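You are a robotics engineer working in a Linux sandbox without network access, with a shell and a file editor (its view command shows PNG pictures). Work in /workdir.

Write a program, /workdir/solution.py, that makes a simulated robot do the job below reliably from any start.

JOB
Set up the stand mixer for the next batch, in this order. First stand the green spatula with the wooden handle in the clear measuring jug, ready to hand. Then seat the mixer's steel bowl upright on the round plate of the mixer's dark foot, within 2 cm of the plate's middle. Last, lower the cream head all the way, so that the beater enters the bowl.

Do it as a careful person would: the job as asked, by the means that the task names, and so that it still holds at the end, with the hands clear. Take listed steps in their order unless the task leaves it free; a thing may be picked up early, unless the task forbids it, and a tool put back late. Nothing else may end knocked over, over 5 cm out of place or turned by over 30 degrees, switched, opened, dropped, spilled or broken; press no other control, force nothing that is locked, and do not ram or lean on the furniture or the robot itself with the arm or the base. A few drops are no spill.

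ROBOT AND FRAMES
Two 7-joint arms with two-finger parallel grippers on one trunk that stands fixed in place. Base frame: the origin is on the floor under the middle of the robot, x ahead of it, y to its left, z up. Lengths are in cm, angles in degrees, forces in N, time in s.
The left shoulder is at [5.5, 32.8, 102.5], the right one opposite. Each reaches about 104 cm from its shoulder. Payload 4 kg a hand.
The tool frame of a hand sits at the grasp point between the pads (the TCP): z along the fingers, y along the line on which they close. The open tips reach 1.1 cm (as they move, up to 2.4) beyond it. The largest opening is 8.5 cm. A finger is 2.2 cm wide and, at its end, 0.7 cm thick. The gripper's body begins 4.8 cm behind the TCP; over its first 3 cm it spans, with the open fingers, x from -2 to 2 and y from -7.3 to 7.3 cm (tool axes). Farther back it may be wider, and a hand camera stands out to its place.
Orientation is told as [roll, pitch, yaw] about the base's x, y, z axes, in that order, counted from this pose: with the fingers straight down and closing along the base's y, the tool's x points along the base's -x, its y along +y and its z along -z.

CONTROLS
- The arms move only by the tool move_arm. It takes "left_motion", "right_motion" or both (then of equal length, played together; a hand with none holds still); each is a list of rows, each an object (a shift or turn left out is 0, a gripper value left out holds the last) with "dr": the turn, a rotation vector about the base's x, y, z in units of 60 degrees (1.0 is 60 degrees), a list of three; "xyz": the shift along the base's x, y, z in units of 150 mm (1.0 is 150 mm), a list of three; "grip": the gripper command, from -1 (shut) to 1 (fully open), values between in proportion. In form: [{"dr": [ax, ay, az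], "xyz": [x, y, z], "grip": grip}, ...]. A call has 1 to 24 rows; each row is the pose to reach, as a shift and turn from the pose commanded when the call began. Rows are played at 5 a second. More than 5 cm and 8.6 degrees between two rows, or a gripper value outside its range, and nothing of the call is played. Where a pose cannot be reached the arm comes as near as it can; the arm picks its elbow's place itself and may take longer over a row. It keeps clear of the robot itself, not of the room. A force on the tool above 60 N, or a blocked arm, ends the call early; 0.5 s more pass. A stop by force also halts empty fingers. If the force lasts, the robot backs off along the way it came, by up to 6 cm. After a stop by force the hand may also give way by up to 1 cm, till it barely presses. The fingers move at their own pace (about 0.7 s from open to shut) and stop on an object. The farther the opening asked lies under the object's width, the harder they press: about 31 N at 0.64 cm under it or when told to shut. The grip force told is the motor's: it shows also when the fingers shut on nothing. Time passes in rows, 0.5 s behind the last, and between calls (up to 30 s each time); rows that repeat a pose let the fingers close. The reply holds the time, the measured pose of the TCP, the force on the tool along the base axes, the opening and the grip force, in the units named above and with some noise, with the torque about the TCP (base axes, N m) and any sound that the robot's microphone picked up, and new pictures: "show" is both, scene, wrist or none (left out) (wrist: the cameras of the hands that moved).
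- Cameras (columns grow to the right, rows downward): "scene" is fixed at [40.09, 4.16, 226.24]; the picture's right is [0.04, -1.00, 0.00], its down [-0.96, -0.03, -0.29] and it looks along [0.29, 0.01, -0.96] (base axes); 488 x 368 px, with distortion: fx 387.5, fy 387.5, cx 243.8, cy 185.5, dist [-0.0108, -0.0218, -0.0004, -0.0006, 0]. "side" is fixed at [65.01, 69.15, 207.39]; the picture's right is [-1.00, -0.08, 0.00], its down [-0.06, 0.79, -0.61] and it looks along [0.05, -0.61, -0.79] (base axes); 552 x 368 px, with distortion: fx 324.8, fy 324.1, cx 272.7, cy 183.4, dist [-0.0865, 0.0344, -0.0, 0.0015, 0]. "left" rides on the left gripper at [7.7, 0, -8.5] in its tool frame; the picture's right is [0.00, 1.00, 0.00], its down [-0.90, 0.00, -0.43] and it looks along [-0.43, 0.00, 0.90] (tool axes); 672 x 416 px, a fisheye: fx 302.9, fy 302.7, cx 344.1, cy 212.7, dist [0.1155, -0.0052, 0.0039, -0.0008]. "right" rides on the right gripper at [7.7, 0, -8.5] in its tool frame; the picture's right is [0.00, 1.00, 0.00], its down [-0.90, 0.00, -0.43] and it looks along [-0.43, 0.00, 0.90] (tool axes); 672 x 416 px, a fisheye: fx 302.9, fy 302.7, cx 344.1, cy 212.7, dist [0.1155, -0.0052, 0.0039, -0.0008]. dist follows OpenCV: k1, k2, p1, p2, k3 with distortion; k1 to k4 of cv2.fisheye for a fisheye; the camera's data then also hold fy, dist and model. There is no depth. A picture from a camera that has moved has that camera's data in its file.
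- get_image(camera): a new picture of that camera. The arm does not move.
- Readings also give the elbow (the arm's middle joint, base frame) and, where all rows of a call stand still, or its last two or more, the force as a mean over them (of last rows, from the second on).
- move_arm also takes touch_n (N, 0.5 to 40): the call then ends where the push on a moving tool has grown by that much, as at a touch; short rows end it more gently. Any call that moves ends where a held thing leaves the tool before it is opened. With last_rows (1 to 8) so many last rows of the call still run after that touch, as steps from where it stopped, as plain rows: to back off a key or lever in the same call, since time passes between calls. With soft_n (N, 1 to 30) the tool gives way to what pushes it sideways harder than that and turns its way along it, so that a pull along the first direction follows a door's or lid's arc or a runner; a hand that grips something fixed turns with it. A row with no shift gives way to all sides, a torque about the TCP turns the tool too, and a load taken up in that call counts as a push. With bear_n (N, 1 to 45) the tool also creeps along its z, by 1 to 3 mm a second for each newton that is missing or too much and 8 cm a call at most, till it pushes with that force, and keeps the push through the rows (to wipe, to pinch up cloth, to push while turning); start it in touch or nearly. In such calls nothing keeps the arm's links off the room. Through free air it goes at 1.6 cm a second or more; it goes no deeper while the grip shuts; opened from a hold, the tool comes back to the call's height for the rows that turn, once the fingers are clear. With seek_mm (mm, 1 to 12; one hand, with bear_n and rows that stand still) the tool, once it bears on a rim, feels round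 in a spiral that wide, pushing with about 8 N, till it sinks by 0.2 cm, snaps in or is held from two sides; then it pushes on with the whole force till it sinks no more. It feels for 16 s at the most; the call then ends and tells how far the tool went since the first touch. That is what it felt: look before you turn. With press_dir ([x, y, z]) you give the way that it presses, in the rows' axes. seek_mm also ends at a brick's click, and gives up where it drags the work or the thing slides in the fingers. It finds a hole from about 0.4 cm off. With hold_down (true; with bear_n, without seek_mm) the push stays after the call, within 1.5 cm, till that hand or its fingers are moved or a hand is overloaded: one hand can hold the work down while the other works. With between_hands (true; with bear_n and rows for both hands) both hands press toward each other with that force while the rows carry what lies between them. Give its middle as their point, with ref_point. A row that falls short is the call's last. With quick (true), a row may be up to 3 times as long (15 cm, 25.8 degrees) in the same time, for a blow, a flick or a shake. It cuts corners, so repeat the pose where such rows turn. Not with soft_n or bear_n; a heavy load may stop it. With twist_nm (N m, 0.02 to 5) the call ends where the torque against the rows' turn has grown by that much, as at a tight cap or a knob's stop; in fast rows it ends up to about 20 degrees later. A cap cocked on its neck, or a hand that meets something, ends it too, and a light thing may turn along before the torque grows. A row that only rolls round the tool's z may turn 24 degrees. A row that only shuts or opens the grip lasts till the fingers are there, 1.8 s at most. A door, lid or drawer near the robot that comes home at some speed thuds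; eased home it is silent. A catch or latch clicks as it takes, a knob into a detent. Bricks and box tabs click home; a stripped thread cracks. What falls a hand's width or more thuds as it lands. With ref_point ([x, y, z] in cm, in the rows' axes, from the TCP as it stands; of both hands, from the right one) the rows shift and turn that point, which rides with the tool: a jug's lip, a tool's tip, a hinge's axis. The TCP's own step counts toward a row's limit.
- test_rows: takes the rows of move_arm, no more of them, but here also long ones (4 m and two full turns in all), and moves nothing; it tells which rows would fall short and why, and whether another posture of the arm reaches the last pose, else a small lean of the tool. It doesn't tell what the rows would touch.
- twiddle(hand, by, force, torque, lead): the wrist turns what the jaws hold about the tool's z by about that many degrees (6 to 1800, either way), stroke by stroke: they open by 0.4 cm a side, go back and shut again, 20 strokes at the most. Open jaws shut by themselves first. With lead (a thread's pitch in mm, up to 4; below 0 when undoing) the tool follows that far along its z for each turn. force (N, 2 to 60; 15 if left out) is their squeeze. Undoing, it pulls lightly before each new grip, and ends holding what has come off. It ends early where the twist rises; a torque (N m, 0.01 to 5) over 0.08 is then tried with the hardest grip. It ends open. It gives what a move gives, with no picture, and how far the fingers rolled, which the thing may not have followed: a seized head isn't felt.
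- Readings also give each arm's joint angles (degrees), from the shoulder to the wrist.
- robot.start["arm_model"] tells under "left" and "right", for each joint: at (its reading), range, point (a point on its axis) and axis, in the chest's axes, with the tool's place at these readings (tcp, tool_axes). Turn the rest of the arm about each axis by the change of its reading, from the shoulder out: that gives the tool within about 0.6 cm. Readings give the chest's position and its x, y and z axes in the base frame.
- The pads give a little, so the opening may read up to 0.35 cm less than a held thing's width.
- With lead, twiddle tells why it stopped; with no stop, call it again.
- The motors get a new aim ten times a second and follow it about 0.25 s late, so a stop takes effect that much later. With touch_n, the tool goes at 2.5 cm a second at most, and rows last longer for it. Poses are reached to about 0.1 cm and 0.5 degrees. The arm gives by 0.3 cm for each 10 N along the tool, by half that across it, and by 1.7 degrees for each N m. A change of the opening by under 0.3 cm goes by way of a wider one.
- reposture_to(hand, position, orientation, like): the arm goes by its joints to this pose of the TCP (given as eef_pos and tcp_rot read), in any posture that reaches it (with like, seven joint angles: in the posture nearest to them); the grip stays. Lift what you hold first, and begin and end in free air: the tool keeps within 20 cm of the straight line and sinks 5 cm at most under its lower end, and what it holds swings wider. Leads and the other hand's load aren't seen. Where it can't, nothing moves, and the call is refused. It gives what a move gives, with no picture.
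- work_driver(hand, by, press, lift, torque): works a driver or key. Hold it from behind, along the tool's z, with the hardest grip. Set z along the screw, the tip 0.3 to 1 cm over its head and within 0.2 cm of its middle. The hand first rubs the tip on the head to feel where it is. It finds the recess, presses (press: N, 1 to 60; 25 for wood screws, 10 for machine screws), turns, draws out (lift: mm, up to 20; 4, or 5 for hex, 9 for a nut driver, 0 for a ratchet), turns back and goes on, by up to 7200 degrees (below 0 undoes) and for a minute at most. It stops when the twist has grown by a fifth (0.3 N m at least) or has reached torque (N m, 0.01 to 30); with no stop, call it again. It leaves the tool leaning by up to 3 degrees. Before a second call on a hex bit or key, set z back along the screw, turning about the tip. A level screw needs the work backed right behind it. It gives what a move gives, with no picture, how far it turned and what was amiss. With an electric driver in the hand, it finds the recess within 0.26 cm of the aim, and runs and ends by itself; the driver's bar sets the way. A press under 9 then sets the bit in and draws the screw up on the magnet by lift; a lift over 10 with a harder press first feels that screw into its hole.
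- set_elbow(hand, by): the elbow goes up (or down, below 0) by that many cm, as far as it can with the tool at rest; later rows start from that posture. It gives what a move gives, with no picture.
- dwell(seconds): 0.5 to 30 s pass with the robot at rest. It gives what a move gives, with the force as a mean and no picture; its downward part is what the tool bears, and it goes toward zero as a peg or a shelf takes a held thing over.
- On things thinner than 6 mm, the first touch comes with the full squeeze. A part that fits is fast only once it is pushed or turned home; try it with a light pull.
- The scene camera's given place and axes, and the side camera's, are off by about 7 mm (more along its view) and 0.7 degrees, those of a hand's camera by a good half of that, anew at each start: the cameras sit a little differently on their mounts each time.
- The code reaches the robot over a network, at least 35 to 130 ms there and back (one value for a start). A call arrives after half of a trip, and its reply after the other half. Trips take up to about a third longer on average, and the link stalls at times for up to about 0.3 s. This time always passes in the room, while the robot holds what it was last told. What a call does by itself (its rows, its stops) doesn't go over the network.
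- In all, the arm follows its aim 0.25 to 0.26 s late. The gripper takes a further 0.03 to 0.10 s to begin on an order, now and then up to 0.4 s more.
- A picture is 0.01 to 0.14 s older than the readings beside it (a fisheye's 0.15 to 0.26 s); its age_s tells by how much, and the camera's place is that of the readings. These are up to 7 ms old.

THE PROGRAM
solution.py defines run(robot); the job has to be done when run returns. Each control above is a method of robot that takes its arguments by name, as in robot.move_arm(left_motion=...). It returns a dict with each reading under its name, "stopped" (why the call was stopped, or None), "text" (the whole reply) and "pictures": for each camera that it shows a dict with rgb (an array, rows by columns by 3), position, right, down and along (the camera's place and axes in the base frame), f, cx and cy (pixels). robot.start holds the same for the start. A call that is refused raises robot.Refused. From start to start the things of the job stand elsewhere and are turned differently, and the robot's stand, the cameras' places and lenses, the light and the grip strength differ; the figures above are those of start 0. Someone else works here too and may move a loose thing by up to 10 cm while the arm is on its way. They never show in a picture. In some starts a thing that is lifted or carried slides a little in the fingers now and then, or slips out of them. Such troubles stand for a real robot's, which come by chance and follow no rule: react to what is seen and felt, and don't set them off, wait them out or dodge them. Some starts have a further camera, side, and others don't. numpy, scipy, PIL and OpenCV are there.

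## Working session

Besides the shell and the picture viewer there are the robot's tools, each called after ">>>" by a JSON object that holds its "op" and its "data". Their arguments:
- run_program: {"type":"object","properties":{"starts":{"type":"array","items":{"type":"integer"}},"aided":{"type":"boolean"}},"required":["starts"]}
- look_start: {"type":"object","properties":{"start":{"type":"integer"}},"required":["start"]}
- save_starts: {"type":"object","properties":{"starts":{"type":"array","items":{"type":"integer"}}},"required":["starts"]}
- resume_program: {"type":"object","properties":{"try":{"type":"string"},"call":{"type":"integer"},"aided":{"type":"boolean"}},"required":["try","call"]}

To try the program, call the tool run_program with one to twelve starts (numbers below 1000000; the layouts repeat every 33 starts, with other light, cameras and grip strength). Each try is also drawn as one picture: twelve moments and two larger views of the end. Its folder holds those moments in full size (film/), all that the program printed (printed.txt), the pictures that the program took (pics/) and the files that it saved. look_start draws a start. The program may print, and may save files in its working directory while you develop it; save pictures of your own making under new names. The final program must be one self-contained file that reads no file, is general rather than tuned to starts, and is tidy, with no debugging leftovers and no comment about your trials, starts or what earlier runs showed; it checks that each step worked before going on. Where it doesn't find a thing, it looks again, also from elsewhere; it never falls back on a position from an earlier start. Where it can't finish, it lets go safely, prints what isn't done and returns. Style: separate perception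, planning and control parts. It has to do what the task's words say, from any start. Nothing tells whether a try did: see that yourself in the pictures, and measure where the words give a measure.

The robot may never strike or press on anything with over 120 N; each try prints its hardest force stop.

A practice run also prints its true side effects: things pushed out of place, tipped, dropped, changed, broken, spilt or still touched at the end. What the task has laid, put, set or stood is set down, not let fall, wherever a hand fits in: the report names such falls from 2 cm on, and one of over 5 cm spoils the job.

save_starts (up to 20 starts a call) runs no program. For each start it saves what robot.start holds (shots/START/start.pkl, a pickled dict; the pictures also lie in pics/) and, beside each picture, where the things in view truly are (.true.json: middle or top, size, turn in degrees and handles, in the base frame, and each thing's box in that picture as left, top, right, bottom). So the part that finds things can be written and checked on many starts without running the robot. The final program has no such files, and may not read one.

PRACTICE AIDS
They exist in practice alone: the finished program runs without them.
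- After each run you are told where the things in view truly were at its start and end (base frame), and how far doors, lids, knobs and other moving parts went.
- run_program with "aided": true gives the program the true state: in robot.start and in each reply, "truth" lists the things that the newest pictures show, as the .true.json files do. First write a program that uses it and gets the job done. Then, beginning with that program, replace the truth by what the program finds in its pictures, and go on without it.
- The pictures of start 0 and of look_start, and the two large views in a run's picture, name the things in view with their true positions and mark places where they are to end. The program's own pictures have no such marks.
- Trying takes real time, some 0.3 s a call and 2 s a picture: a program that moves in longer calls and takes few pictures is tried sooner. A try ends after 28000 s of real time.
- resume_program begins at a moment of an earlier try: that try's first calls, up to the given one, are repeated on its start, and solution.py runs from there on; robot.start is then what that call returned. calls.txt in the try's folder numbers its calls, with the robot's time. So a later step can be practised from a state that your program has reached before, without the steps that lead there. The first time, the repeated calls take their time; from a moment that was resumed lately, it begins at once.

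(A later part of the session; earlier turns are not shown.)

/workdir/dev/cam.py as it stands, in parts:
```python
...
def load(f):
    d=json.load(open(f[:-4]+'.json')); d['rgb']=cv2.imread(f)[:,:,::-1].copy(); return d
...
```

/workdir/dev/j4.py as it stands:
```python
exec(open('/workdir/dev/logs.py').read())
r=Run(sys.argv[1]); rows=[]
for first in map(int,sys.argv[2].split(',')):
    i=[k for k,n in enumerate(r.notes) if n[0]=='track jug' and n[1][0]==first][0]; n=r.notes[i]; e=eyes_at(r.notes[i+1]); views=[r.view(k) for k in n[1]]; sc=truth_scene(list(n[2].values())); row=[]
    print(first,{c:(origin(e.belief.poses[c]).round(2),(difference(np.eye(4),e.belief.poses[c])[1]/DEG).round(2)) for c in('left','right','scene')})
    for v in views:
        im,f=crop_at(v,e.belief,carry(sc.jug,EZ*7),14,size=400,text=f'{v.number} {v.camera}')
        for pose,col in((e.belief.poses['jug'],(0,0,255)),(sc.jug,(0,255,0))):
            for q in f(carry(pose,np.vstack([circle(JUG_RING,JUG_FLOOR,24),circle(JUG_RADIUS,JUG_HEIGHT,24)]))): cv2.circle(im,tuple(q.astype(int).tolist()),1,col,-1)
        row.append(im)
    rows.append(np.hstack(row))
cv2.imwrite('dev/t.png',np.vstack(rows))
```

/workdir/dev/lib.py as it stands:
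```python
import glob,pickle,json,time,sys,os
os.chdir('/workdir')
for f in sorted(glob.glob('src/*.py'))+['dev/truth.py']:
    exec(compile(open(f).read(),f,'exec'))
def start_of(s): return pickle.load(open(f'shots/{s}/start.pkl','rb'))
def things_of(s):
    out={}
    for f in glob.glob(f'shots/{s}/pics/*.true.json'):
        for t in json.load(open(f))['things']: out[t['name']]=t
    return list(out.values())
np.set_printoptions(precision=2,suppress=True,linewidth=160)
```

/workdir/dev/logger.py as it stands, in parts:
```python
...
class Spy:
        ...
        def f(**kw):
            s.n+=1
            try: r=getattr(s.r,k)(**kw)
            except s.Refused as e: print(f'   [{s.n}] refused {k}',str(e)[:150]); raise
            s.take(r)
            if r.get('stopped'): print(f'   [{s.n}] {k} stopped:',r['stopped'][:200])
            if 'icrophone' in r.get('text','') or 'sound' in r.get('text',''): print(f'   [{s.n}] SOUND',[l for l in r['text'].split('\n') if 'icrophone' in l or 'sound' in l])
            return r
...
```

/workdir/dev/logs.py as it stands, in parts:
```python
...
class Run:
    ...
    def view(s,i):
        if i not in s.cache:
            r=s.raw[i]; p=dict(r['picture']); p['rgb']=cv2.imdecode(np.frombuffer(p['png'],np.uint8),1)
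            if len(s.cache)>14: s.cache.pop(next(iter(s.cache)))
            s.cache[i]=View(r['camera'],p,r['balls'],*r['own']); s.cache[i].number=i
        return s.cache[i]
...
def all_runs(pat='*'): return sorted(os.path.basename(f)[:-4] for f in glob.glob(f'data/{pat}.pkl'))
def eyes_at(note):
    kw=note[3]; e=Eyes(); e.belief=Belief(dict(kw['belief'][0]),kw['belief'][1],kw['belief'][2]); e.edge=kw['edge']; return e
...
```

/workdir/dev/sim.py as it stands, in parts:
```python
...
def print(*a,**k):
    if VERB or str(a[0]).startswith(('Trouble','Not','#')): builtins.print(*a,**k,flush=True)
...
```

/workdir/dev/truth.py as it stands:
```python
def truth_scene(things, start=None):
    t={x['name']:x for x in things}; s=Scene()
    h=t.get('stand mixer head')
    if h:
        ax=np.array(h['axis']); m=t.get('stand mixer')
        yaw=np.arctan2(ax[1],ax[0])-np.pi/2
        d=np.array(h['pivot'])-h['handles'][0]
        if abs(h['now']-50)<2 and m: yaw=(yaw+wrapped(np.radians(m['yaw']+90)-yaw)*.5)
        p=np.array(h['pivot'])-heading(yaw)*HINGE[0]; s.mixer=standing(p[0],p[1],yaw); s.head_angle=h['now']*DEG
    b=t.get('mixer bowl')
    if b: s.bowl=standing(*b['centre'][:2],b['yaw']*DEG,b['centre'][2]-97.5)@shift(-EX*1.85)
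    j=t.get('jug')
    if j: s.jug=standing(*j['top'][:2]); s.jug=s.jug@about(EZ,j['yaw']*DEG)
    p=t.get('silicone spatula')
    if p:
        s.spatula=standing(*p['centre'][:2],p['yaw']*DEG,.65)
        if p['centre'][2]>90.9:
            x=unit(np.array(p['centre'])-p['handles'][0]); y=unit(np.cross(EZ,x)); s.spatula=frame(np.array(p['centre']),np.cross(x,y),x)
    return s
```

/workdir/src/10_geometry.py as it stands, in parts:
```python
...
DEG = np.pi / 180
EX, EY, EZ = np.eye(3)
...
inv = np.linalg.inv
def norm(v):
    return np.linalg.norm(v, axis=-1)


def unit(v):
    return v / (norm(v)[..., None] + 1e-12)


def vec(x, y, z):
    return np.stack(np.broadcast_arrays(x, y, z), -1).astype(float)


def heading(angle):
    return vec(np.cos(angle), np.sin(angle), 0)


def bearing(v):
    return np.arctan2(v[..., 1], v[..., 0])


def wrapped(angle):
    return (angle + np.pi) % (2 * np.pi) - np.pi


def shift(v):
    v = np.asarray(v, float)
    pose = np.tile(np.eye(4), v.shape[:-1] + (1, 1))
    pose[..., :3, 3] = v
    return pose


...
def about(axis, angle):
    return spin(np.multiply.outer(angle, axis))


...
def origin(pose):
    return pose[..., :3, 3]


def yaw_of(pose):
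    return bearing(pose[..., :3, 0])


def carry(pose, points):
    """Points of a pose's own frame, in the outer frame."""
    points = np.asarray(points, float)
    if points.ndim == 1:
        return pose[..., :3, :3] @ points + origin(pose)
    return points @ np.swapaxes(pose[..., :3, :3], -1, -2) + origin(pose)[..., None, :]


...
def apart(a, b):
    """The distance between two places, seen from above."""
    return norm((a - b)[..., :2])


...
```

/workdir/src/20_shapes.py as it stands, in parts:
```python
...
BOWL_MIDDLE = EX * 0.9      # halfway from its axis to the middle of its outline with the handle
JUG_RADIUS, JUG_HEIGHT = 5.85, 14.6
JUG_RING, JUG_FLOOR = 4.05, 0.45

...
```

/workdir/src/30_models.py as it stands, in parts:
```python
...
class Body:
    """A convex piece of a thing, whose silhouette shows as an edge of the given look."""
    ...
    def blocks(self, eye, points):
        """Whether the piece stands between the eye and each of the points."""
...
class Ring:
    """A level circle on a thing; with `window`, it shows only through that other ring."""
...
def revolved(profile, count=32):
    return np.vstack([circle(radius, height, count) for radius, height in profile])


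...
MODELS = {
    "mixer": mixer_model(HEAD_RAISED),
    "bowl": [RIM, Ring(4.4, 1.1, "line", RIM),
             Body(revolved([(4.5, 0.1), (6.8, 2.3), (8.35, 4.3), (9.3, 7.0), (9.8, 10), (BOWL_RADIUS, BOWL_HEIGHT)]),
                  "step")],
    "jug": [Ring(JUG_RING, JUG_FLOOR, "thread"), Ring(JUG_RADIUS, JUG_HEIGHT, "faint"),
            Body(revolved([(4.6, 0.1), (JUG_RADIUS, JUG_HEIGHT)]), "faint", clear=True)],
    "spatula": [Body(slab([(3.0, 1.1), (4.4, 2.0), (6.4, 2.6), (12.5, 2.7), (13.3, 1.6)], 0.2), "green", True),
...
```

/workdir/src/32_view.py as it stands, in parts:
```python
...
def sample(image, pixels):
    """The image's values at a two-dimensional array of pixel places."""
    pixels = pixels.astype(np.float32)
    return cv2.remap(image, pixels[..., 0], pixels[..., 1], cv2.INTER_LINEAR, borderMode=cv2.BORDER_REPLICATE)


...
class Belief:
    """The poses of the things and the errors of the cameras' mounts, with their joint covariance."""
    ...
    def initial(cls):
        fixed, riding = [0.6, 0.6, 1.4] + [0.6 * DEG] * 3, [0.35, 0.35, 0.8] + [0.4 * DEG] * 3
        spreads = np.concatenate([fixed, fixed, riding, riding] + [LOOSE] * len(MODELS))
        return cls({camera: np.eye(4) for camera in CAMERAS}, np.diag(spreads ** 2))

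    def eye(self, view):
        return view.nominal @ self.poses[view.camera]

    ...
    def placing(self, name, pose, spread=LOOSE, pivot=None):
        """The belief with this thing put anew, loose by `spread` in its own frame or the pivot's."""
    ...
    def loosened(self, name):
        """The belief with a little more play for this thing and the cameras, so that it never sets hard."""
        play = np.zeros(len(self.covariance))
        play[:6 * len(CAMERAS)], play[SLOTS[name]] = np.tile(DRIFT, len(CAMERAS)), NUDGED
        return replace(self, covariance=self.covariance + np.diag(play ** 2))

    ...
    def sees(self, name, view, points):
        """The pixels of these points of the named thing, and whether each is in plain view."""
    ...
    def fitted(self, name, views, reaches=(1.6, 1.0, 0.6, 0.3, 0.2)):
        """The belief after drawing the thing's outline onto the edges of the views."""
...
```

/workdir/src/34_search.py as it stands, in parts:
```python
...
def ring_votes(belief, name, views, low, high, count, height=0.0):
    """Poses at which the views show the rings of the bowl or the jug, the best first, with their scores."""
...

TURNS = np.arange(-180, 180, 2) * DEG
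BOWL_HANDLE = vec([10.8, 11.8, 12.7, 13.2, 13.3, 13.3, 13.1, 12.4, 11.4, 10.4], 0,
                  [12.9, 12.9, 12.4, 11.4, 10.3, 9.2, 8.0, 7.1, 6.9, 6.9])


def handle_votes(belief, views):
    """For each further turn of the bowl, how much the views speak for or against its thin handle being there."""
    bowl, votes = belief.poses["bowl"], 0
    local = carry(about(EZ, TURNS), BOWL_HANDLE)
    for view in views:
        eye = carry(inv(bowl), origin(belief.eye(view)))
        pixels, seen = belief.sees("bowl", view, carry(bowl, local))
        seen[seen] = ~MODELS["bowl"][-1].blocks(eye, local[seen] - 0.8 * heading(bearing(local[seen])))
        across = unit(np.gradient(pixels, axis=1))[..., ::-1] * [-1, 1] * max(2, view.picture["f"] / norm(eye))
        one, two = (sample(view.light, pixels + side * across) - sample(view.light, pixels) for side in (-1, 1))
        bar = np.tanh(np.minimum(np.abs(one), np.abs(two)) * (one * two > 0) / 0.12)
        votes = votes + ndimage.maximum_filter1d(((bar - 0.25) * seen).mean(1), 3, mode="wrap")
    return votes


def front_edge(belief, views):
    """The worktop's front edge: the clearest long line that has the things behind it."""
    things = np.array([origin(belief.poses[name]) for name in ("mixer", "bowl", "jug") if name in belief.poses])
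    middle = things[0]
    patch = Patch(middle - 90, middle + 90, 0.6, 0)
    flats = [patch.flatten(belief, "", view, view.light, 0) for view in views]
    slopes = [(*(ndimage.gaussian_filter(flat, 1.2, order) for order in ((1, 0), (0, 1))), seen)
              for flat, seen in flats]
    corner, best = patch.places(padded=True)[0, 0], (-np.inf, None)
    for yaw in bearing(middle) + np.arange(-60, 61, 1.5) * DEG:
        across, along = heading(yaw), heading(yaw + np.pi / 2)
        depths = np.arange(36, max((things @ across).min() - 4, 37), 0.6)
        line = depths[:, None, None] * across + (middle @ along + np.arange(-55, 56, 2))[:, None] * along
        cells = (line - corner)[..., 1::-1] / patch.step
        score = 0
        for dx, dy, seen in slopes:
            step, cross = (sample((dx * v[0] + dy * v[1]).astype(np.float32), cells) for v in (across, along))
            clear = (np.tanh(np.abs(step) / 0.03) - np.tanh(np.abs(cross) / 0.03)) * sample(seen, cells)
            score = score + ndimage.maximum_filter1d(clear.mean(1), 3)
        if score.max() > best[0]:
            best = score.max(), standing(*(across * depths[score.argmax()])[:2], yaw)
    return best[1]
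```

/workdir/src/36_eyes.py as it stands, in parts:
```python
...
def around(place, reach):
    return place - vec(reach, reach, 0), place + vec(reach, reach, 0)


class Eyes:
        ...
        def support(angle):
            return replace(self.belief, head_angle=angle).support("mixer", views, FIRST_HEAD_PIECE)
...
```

View /workdir/dev/t.png

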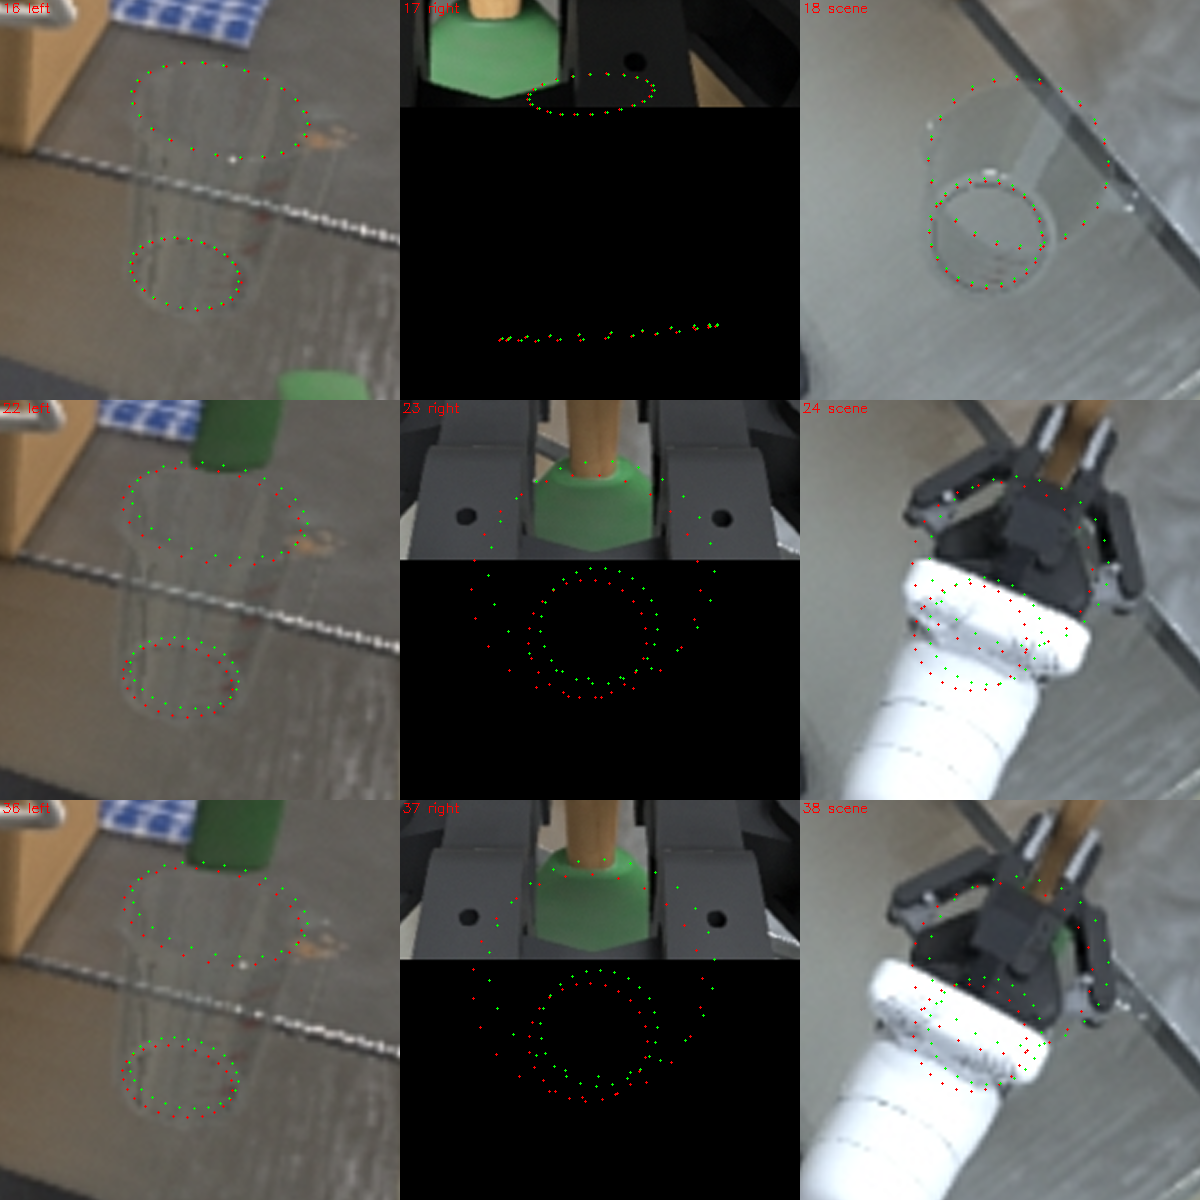

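```bash
cd /workdir; grep -h MOVED runs/*/printed.txt | head -20; cat > dev/j5.py <<'EOF'
exec(open('/workdir/dev/logs.py').read())
rng=np.random.default_rng(0); T=[];F=[]
for name in all_runs('013*'):
    r=Run(name)
    for i,n in enumerate(r.notes):
        if n[0]=='track jug' and r.notes[i-1][0]=='in_hand spatula' and len(n[1])>1 and r.notes[i-1][1]==n[1]:
            e=eyes_at(n); views=[r.view(k) for k in n[1]]; sc=truth_scene(list(n[2].values())); out=[]
            for k in range(9):
                d=heading(rng.uniform(0,7))*(rng.uniform(3,9) if k else .3)
                b=replace(e.belief,poses={**e.belief.poses,'jug':shift(d)@sc.jug}); f=b.loosened('jug').fitted('jug',views)
                out.append(f.support('jug',views))
            w=min(views[:1],key=lambda v:0); eye=origin(w.nominal)-origin(sc.jug)
            print(name,n[1][0],'dist %.0f elev %.0f'%(norm(eye),np.arcsin(eye[2]/norm(eye))/DEG),np.round(out,2))
EOF
OMP_NUM_THREADS=1 python3 dev/j5.py
```

```text
   MOVED bowl [72.48  0.7  93.96] [73.27  0.83 94.1 ] 3.496549448823355
   MOVED bowl [77.44  0.69 94.24] [78.63  0.56 94.1 ] -1.2353994693817558
   MOVED bowl [77.41  0.62 94.37] [78.32  0.61 94.1 ] -5.454918315769449
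   MOVED bowl [74.35 24.8  90.  ] [72.15 30.57 90.  ] 1.0
   MOVED bowl [72.15 30.57 90.  ] [70.85 33.87 90.  ] 0.0
   MOVED bowl [ 61.02 -67.82  94.01] [ 61.07 -68.66  94.1 ] 2.3384970478392626
   MOVED bowl [ 60.78 -67.83  94.04] [ 61.27 -68.75  94.1 ] -3.3400438558599252
   MOVED bowl [ 60.71 -67.74  93.93] [ 61.41 -67.86  94.1 ] 1.6393277697494832
   MOVED bowl [77.95 -6.01 94.09] [78.09 -6.72 94.1 ] 6.539321947007192
   MOVED bowl [77.46  0.68 94.32] [77.73 -0.27 94.1 ] -0.7693284586386997
   MOVED bowl [77.68  0.31 94.13] [78.3   1.22 94.1 ] 1.7396749367879831
   MOVED bowl [77.66  0.8  93.85] [78.32  0.27 94.1 ] 3.2087427575217835
   MOVED bowl [77.59  0.78 93.77] [78.26  0.46 94.1 ] 5.9113188191098205
   MOVED bowl [77.4   0.42 93.64] [78.65  0.89 94.1 ] -6.498116096153227
   MOVED bowl [77.28  0.65 93.94] [78.02 -0.33 94.1 ] 1.0233659047179497
   MOVED bowl [77.4   0.6  93.44] [78.41  0.8  94.1 ] 3.5803941570214204
   MOVED bowl [77.39  0.47 93.85] [78.09  0.75 94.1 ] -2.3462703826517033
   MOVED bowl [85.16 13.42 93.62] [86.96 12.37 94.1 ] -10.027238886986728
   MOVED bowl [85.   13.5  94.18] [85.7  13.08 94.1 ] 3.324284051604251
   MOVED bowl [77.4   0.56 94.45] [78.31  0.73 94.1 ] 4.594124118185414
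013_start0 19 dist 80 elev 39 [ 0.21  0.01  0.01  0.02  0.04  0.02 -0.    0.01  0.02]
013_start0 22 dist 80 elev 39 [ 0.27  0.07 -0.01  0.08  0.09  0.    0.05  0.08  0.09]
013_start0 25 dist 80 elev 39 [0.24 0.04 0.05 0.04 0.03 0.03 0.07 0.1  0.03]
013_start12 19 dist 80 elev 39 [ 0.16  0.15  0.07  0.09  0.1   0.17  0.01  0.02 -0.01]
013_start12 22 dist 80 elev 39 [0.15 0.02 0.02 0.04 0.13 0.03 0.11 0.03 0.02]
013_start12 25 dist 80 elev 39 [ 0.16  0.05  0.08  0.02  0.08  0.02 -0.01  0.02  0.03]
013_start12 33 dist 81 elev 39 [0.23 0.03 0.01 0.1  0.08 0.03 0.06 0.04 0.02]
013_start12 36 dist 81 elev 39 [0.25 0.11 0.01 0.11 0.1  0.05 0.02 0.09 0.16]
013_start16 45 dist 65 elev 40 [ 0.21  0.22  0.04  0.12  0.01  0.07 -0.02  0.06 -0.01]
013_start16 48 dist 65 elev 40 [ 0.14 -0.01  0.02  0.03  0.03  0.1   0.01  0.01  0.07]
013_start16 60 dist 80 elev 39 [ 0.15  0.04 -0.02  0.02  0.01  0.06  0.05  0.05  0.03]
013_start16 63 dist 80 elev 39 [0.13 0.09 0.06 0.11 0.04 0.   0.03 0.01 0.03]
013_start18 19 dist 65 elev 40 [ 0.3   0.13 -0.01  0.04  0.1   0.02  0.01  0.07  0.05]
013_start18 22 dist 65 elev 40 [0.19 0.11 0.08 0.11 0.04 0.04 0.1  0.   0.08]
013_start3 19 dist 66 elev 49 [ 0.26  0.02 -0.02  0.02  0.    0.06  0.08  0.04  0.05]
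013_start3 22 dist 66 elev 49 [ 0.19  0.06  0.02  0.08  0.09 -0.    0.1   0.06  0.05]
013_start7 19 dist 65 elev 40 [0.33 0.04 0.07 0.1  0.02 0.05 0.11 0.08 0.08]
013_start7 22 dist 65 elev 40 [0.32 0.08 0.14 0.15 0.07 0.02 0.01 0.05 0.05]
```

```bash
cd /workdir; cat > dev/mv.py <<'EOF'
exec(open('/workdir/dev/logs.py').read())
for name in all_runs(sys.argv[1] if len(sys.argv)>1 else '*'):
    r=Run(name); last={}
    for i,v in enumerate(r.raw):
        sc=truth_scene(list(v['truth'].values()))
        for n in('jug','bowl','spatula'):
            p=getattr(sc,n)
            if p is None: continue
            if n in last and apart(origin(p),origin(last[n][0]))>1.5 and abs(p[2,3]-last[n][0][2,3])<.3 and p[2,3]<91.2:
                print(name,n,'views',last[n][1],i,'t %.0f'%v['clock'],(origin(p)-origin(last[n][0])).round(1),'dyaw %.0f'%(wrapped(yaw_of(p)-yaw_of(last[n][0]))/DEG),'hand dist',[round(float(norm(origin(t)-origin(last[n][0])))) for t in v['tools'].values()])
            last[n]=p,i
EOF
OMP_NUM_THREADS=1 python3 dev/mv.py
```

```text
Traceback (most recent call last):
  File "/workdir/dev/mv.py", line 10, in <module>
    print(name,n,'views',last[n][1],i,'t %.0f'%v['clock'],(origin(p)-origin(last[n][0])).round(1),'dyaw %.0f'%(wrapped(yaw_of(p)-yaw_of(last[n][0]))/DEG),'hand dist',[round(float(norm(origin(t)-origin(last[n][0])))) for t in v['tools'].values()])
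                                               ~^^^^^^^^^
KeyError: 'clock'
```

```bash
cd /workdir; sed -i "s/v\['clock'\]/v.get('clock',0)/" dev/mv.py; OMP_NUM_THREADS=1 python3 dev/mv.py; grep -l "omeone" runs/*/* 2>/dev/null | head
```

```text
009_start6 bowl views 27 28 t 0 [-2.2  5.8  0. ] dyaw 1 hand dist [22, 72]
009_start6 bowl views 28 29 t 0 [-1.3  3.3  0. ] dyaw 0 hand dist [22, 75]
011_start14 bowl views 35 36 t 142 [-1.4  2.5 -0.2] dyaw -3 hand dist [62, 83]
011_start15 spatula views 12 13 t 69 [7.9 4.  0. ] dyaw 0 hand dist [71, 46]
011_start18 bowl views 3 4 t 31 [ 9.1 -1.   0. ] dyaw -1 hand dist [48, 69]
011_start9 bowl views 3 4 t 31 [ 3.5 -7.6  0. ] dyaw 0 hand dist [47, 70]
013_start16 spatula views 28 29 t 169 [ 0.4 -1.6  0. ] dyaw 1 hand dist [62, 10]
013_start3 bowl views 35 36 t 155 [-4.4 -4.3  0. ] dyaw 0 hand dist [22, 78]
```

```bash
cd /workdir; cat > dev/j6.py <<'EOF'
# cache beliefs before the jug's close look
exec(open('/workdir/dev/logs.py').read())
out=[]
for name in all_runs('*'):
    r=Run(name); ns=[n for n in r.notes if n[0]=='jug_near' or (n[0]=='track jug' and len(n[3].get('args',[]))>1)]
    if not ns: continue
    first=[n for n in r.notes if n[0]=='find mixer'][0]; n=ns[0]; sc=truth_scene(list(n[2].values())); sc0=truth_scene(list(first[2].values()))
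    views=[r.view(i) for i in first[1] if r.raw[i]['camera']!='side']; b=Belief.initial()
    for t in('mixer','bowl'): b=b.placing(t,getattr(sc0,t)).fitted(t,views)
    out.append((name,[i for i in n[1] if r.raw[i]['camera']!='side'],b.poses,b.covariance,sc.jug))
pickle.dump(out,open('dev/jug_set.pkl','wb')); print(len(out))
EOF
OMP_NUM_THREADS=1 python3 dev/j6.py
cat > dev/j7.py <<'EOF'
exec(open('/workdir/dev/logs.py').read())
S=pickle.load(open('dev/jug_set.pkl','rb')); base=MODELS['jug']; data=[]
for name,vs,poses,cov,jug in S:
    r=Run(name); data.append(([r.view(i) for i in vs],Belief(poses,cov),jug))
def body(r0=4.6,r1=JUG_RADIUS): return Body(revolved([(r0,.1),(r1,JUG_HEIGHT)]),'faint',clear=True)
rim=base[1]
for lab,m in dict(base=base,outer=base+[Ring(4.6,.1,'faint')],outer_thread=base+[Ring(4.7,.1,'thread')],noring=base[1:],r43=[Ring(4.3,.45,'thread')]+base[1:],h02=[Ring(4.05,.1,'thread')]+base[1:],b48=[base[0],rim,body(4.8)],b50=[base[0],rim,body(5.0)],b48o=[base[0],rim,body(4.8),Ring(4.8,.1,'faint')],h08=[Ring(4.05,.8,'thread')]+base[1:],rim15=[base[0],Ring(JUG_RADIUS,15,'faint'),base[2]],rim142=[base[0],Ring(JUG_RADIUS,14.2,'faint'),base[2]]).items():
    MODELS['jug']=m; E=[]
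    for views,b,jug in data:
        for d in (vec(.6,.3,0),vec(-.5,-.4,0)):
            f=b.placing('jug',shift(d)@jug).fitted('jug',views); w=min(views,key=lambda v:norm(origin(v.nominal)-origin(jug)))
            u=heading(bearing(origin(w.nominal)-origin(jug))); e=origin(f.poses['jug'])-origin(jug); E.append((e@u,np.cross(u,e)[2],norm(e[:2]),f.support('jug',views),*e[:2]))
    E=np.array(E); print('%-13s toward %.2f±%.2f aside %.2f±%.2f |e| mean %.2f max %.2f support %.2f min %.2f'%(lab,E[:,0].mean(),E[:,0].std(),E[:,1].mean(),E[:,1].std(),E[:,2].mean(),E[:,2].max(),E[:,3].mean(),E[:,3].min()),E[:,4:].mean(0).round(2))
EOF
OMP_NUM_THREADS=1 python3 dev/j7.py
```

```text
18
base          toward 0.12±0.18 aside -0.12±0.24 |e| mean 0.30 max 0.82 support 0.25 min 0.16 [-0.12  0.12]
outer         toward -0.03±0.27 aside -0.04±0.22 |e| mean 0.33 max 0.73 support 0.19 min 0.11 [0.01 0.06]
outer_thread  toward 0.13±0.19 aside -0.10±0.22 |e| mean 0.29 max 0.75 support 0.20 min 0.11 [-0.12  0.1 ]
noring        toward 0.01±0.28 aside -0.01±0.22 |e| mean 0.33 max 0.80 support 0.21 min 0.10 [-0.    0.03]
r43           toward 0.04±0.17 aside -0.07±0.21 |e| mean 0.24 max 0.75 support 0.21 min 0.13 [-0.05  0.08]
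h02           toward 0.06±0.17 aside -0.10±0.23 |e| mean 0.27 max 0.78 support 0.25 min 0.16 [-0.07  0.11]
b48           toward 0.17±0.15 aside -0.16±0.24 |e| mean 0.33 max 0.91 support 0.31 min 0.15 [-0.17  0.15]
b50           toward 0.13±0.12 aside -0.15±0.25 |e| mean 0.29 max 1.04 support 0.34 min 0.17 [-0.13  0.14]
b48o          toward 0.10±0.17 aside -0.13±0.24 |e| mean 0.28 max 0.87 support 0.25 min 0.10 [-0.1   0.12]
h08           toward 0.16±0.17 aside -0.13±0.23 |e| mean 0.31 max 0.81 support 0.25 min 0.13 [-0.16  0.12]
rim15         toward 0.23±0.16 aside -0.13±0.24 |e| mean 0.36 max 0.87 support 0.25 min 0.13 [-0.23  0.11]
rim142        toward 0.03±0.20 aside -0.11±0.22 |e| mean 0.27 max 0.81 support 0.23 min 0.14 [-0.03  0.13]
```

```bash
cd /workdir; python3 - <<'EOF'
s=open('dev/j7.py').read()
a=s.index('for lab,m in dict('); b=s.index('    MODELS[')
s=s[:a]+'''def mk(rr=4.05,rh=.45,r0=5.0,h0=.1,r1=5.85,h1=14.6,rb=None): return [Ring(rr,rh,'thread'),Ring(r1,h1,'faint'),Body(revolved([(r0,h0),(rb or r1,h1)]),'faint',clear=True)]
for lab,m in [(a,eval('mk('+a+')')) for a in sys.argv[1:]]:
'''+s[b:].replace('%-13s','%-28s')
open('dev/j7.py','w').write(s)
EOF
export OMP_NUM_THREADS=1; python3 dev/j7.py "" r0=4.9 r0=5.1 r0=5.25 rh=.2 rh=0 rr=3.9 rr=4.2 > /tmp/a & python3 dev/j7.py h1=14.3 h1=14.0 r1=5.7 r1=6.0 rb=5.6 rb=5.4 rb=6.1 h0=.5 > /tmp/b; wait; cat /tmp/a /tmp/b
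```

```text
                             toward 0.13±0.12 aside -0.15±0.25 |e| mean 0.29 max 1.04 support 0.34 min 0.17 [-0.13  0.14]
r0=4.9                       toward 0.15±0.14 aside -0.16±0.25 |e| mean 0.32 max 0.95 support 0.33 min 0.14 [-0.15  0.15]
r0=5.1                       toward 0.10±0.13 aside -0.13±0.25 |e| mean 0.27 max 1.09 support 0.33 min 0.20 [-0.09  0.14]
r0=5.25                      toward 0.05±0.13 aside -0.10±0.25 |e| mean 0.25 max 1.11 support 0.31 min 0.20 [-0.04  0.12]
rh=.2                        toward 0.08±0.13 aside -0.13±0.25 |e| mean 0.27 max 1.00 support 0.34 min 0.16 [-0.07  0.14]
rh=0                         toward 0.03±0.13 aside -0.12±0.24 |e| mean 0.26 max 0.98 support 0.34 min 0.15 [-0.03  0.14]
rr=3.9                       toward 0.10±0.14 aside -0.15±0.24 |e| mean 0.29 max 0.98 support 0.33 min 0.15 [-0.1   0.15]
rr=4.2                       toward 0.04±0.12 aside -0.11±0.24 |e| mean 0.24 max 0.99 support 0.30 min 0.17 [-0.04  0.12]
h1=14.3                      toward 0.01±0.14 aside -0.15±0.25 |e| mean 0.26 max 1.05 support 0.31 min 0.16 [-0.01  0.17]
h1=14.0                      toward -0.12±0.14 aside -0.16±0.25 |e| mean 0.29 max 1.09 support 0.29 min 0.14 [0.11 0.2 ]
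r1=5.7                       toward 0.09±0.16 aside -0.18±0.27 |e| mean 0.30 max 1.25 support 0.30 min 0.13 [-0.08  0.19]
r1=6.0                       toward 0.14±0.12 aside -0.11±0.25 |e| mean 0.30 max 0.95 support 0.34 min 0.17 [-0.14  0.1 ]
rb=5.6                       toward 0.12±0.15 aside -0.17±0.25 |e| mean 0.30 max 1.06 support 0.28 min 0.13 [-0.11  0.18]
rb=5.4                       toward 0.08±0.17 aside -0.16±0.25 |e| mean 0.28 max 1.04 support 0.23 min 0.08 [-0.07  0.17]
rb=6.1                       toward 0.14±0.12 aside -0.11±0.25 |e| mean 0.29 max 0.99 support 0.31 min 0.13 [-0.14  0.11]
h0=.5                        toward 0.15±0.13 aside -0.16±0.25 |e| mean 0.31 max 1.04 support 0.34 min 0.17 [-0.15  0.15]
```

```bash
cd /workdir; python3 - <<'EOF'
import re
def sub(path,a,b,n=1):
    s=open(path).read(); assert s.count(a)>=1,(path,a); open(path,'w').write(s.replace(a,b) if n==0 else s.replace(a,b,n))
sub('src/20_shapes.py','''JUG_RADIUS, JUG_HEIGHT = 5.85, 14.6
JUG_RING, JUG_FLOOR = 4.05, 0.45''','''JUG_RADIUS, JUG_HEIGHT, JUG_FLOOR = 5.9, 14.6, 0.45''')
sub('src/30_models.py','''Ring(JUG_RING, JUG_FLOOR, "thread")''','''Ring(4.05, 0.15, "thread")''')
sub('src/30_models.py','revolved([(4.6, 0.1), (JUG_RADIUS','revolved([(5.05, 0.1), (JUG_RADIUS')
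s=open('src/34_search.py').read(); a=s.index('TURNS = '); b=s.index('def front_edge')
s=s[:a]+'''TURNS = np.arange(-180, 180, 2) * DEG
BOWL_HANDLE = ndimage.zoom(vec([10.8, 11.8, 12.7, 13.2, 13.3, 13.3, 13.1, 12.4, 11.4, 10.4], 0,
                               [12.9, 12.9, 12.4, 11.4, 10.3, 9.2, 8.0, 7.1, 6.9, 6.9]), (2.4, 1), order=1)


def bar_evidence(belief, view, curve):
    """For each further turn of the bowl, how clearly the view shows a thin bar along this curve on it."""
    bowl, local = belief.poses["bowl"], carry(about(EZ, TURNS), curve)
    eye = carry(inv(bowl), origin(belief.eye(view)))
    scale = view.picture["f"] / norm(eye - EZ * 10)
    pixels, seen = belief.sees("bowl", view, carry(bowl, local))
    seen[seen] = ~MODELS["bowl"][-1].blocks(eye, local[seen] - 0.8 * heading(bearing(local[seen])))
    along = np.gradient(pixels, axis=1)
    across = unit(along)[..., ::-1] * [-1, 1]
    slopes = np.stack([ndimage.gaussian_filter(view.light, 0.7, order) for order in ((0, 1), (1, 0))], -1)
    texture = cv2.GaussianBlur((slopes ** 2).sum(-1), (0, 0), max(3, 1.5 * scale)) + 0.004 ** 2

    def edge(aside):
        at = pixels + across * np.copysign(max(1, abs(aside) * scale), aside)
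        over, beside = ((sample(slopes, at) * way).sum(-1) ** 2 for way in (across, unit(along)))
        return (over - beside) / (over + beside + sample(texture, at))
    sides = np.mean([np.maximum(edge(0.3 * side), edge(0.5 * side)) for side in (-1, 1)], 0)
    return ((sides - 0.1) * seen * norm(along)).sum(1) / np.sqrt(scale) / 10


def handle_votes(belief, views):
    """For each further turn of the bowl, the views' votes for its handle: a bar that doesn't run on outward."""
    beyond = BOWL_HANDLE[:12] + EX * 4
    return sum(ndimage.maximum_filter1d(bar_evidence(belief, view, BOWL_HANDLE)
                                        - bar_evidence(belief, view, beyond).clip(0), 3, mode="wrap") for view in views)


'''+s[b:]
open('src/34_search.py','w').write(s)
EOF
sed -i 's/JUG_RING,JUG_FLOOR/4.05,.15/' dev/j4.py; grep -n JUG_RING src/*.py dev/truth.py dev/sim.py dev/vis.py
sed -e '/^def handle_votes/,/^    return votes/d' dev/h7.py > dev/h8.py; OMP_NUM_THREADS=1 python3 dev/h8.py '01[13]'; OMP_NUM_THREADS=1 python3 dev/j5.py
```

```text
worktop multi 45 wins 0.80 true [0.13 0.37 0.71] false [0.15 0.3  0.61] worst 0.21
worktop single 41 wins 0.07 true [0.  0.  0.1] false [0.16 0.35 0.53] worst 0.53
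plate 113 wins 0.69 true [0.   0.65 1.41] false [0.19 0.57 0.86] worst 0.74
013_start0 19 dist 80 elev 39 [ 0.22 -0.01  0.03  0.05  0.03  0.03  0.03  0.    0.03]
013_start0 22 dist 80 elev 39 [ 0.28  0.09  0.02  0.06 -0.    0.02  0.06  0.05  0.07]
013_start0 25 dist 80 elev 39 [0.27 0.06 0.04 0.02 0.03 0.05 0.04 0.1  0.01]
013_start12 19 dist 80 elev 39 [0.14 0.16 0.1  0.07 0.12 0.17 0.03 0.04 0.01]
013_start12 22 dist 80 elev 39 [0.1  0.02 0.02 0.04 0.14 0.04 0.02 0.   0.01]
013_start12 25 dist 80 elev 39 [ 0.15  0.03  0.06  0.03  0.05  0.01 -0.    0.05  0.01]
013_start12 33 dist 81 elev 39 [ 0.18  0.09 -0.02  0.09  0.07  0.05  0.06  0.03 -0.01]
013_start12 36 dist 81 elev 39 [0.25 0.12 0.01 0.11 0.09 0.09 0.02 0.07 0.16]
013_start16 45 dist 65 elev 40 [ 0.17  0.25  0.05  0.15  0.02  0.07 -0.03  0.03 -0.04]
013_start16 48 dist 65 elev 40 [0.08 0.04 0.05 0.03 0.05 0.09 0.01 0.03 0.09]
013_start16 60 dist 80 elev 39 [ 0.13  0.06 -0.02  0.01  0.01  0.04  0.06  0.05 -0.  ]
013_start16 63 dist 80 elev 39 [0.12 0.08 0.04 0.1  0.03 0.03 0.02 0.04 0.03]
013_start18 19 dist 65 elev 40 [0.28 0.1  0.   0.04 0.08 0.01 0.   0.08 0.07]
013_start18 22 dist 65 elev 40 [0.2  0.1  0.07 0.11 0.04 0.09 0.09 0.02 0.07]
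013_start3 19 dist 66 elev 49 [ 0.28  0.03 -0.01  0.01  0.01  0.06  0.09  0.06  0.03]
013_start3 22 dist 66 elev 49 [0.21 0.06 0.06 0.08 0.06 0.   0.1  0.07 0.01]
013_start7 19 dist 65 elev 40 [ 0.28  0.03 -0.02  0.1   0.03  0.04  0.1   0.07  0.05]
013_start7 22 dist 65 elev 40 [ 0.29  0.04  0.12  0.15  0.02  0.01 -0.01  0.05  0.04]
```

```bash
cd /workdir; cat > dev/j8.py <<'EOF'
exec(open('/workdir/dev/logs.py').read())
S=pickle.load(open('dev/jug_set.pkl','rb'))
for name,vs,poses,cov,jug in S:
    r=Run(name); views=[r.view(i) for i in vs]; b=Belief(poses,cov); out=[]
    for pose,vote in ring_votes(b,'jug',views,*around(origin(jug),36),6):
        f=b.placing('jug',pose).fitted('jug',views); out.append('%s%.2f/%.2f'%('*' if apart(origin(f.poses['jug']),origin(jug))<2 else '',vote,f.support('jug',views)))
    print(name,*out)
EOF
OMP_NUM_THREADS=1 python3 dev/j8.py
```

```text
011_start10 *1.10/0.36 0.48/0.03 0.47/0.16 0.43/0.06 0.41/0.06 0.38/-0.00
011_start14 *1.13/0.41 0.42/0.06 0.39/0.06 0.38/0.02 0.38/0.09 0.37/0.06
011_start15 *1.10/0.31 0.46/0.06 0.43/0.02 0.40/0.06 0.40/0.11 0.34/0.07
011_start16 *1.19/0.33 0.44/0.07 0.44/0.09 0.41/0.22 0.41/0.03 0.40/0.09
011_start17 *1.26/0.47 0.44/0.05 0.44/0.03 0.41/0.06 0.36/0.08 0.34/0.03
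011_start18 *1.22/0.33 0.44/0.02 0.41/0.07 0.39/0.03 0.38/0.12 0.36/0.05
011_start19 *1.22/0.41 0.49/0.10 0.45/0.10 0.44/0.05 0.44/0.04 0.44/0.08
011_start20 *0.98/0.40 0.42/0.11 0.38/0.07 0.37/-0.03 0.37/0.17 0.36/0.01
011_start21 *0.83/0.37 0.48/0.07 0.44/0.02 0.43/0.05 0.39/0.07 0.38/0.06
011_start22 *1.18/0.31 0.49/0.07 0.45/0.06 0.45/0.09 0.45/0.06 0.44/0.05
011_start8 0.40/0.01 0.38/0.04 0.38/0.04 0.38/0.12 0.37/0.12 0.37/0.04
011_start9 *1.08/0.41 0.41/0.08 0.38/0.06 0.37/0.04 0.37/0.07 0.36/0.07
013_start0 *1.10/0.37 0.51/0.09 0.47/0.09 0.47/0.06 0.45/0.11 0.44/0.04
013_start12 *1.24/0.34 0.48/0.09 0.46/0.07 0.46/0.13 0.45/0.06 0.44/0.04
013_start16 *1.22/0.32 0.57/0.09 0.47/0.05 0.46/0.08 0.45/0.12 0.43/0.06
013_start18 *1.24/0.30 0.47/0.09 0.46/0.07 0.43/0.08 0.43/0.09 0.42/0.03
013_start3 *1.07/0.34 0.53/0.13 0.47/0.07 0.47/0.13 0.46/0.08 0.46/0.09
013_start7 *1.13/0.31 0.57/0.07 0.48/0.06 0.48/0.02 0.45/0.09 0.44/0.08
```

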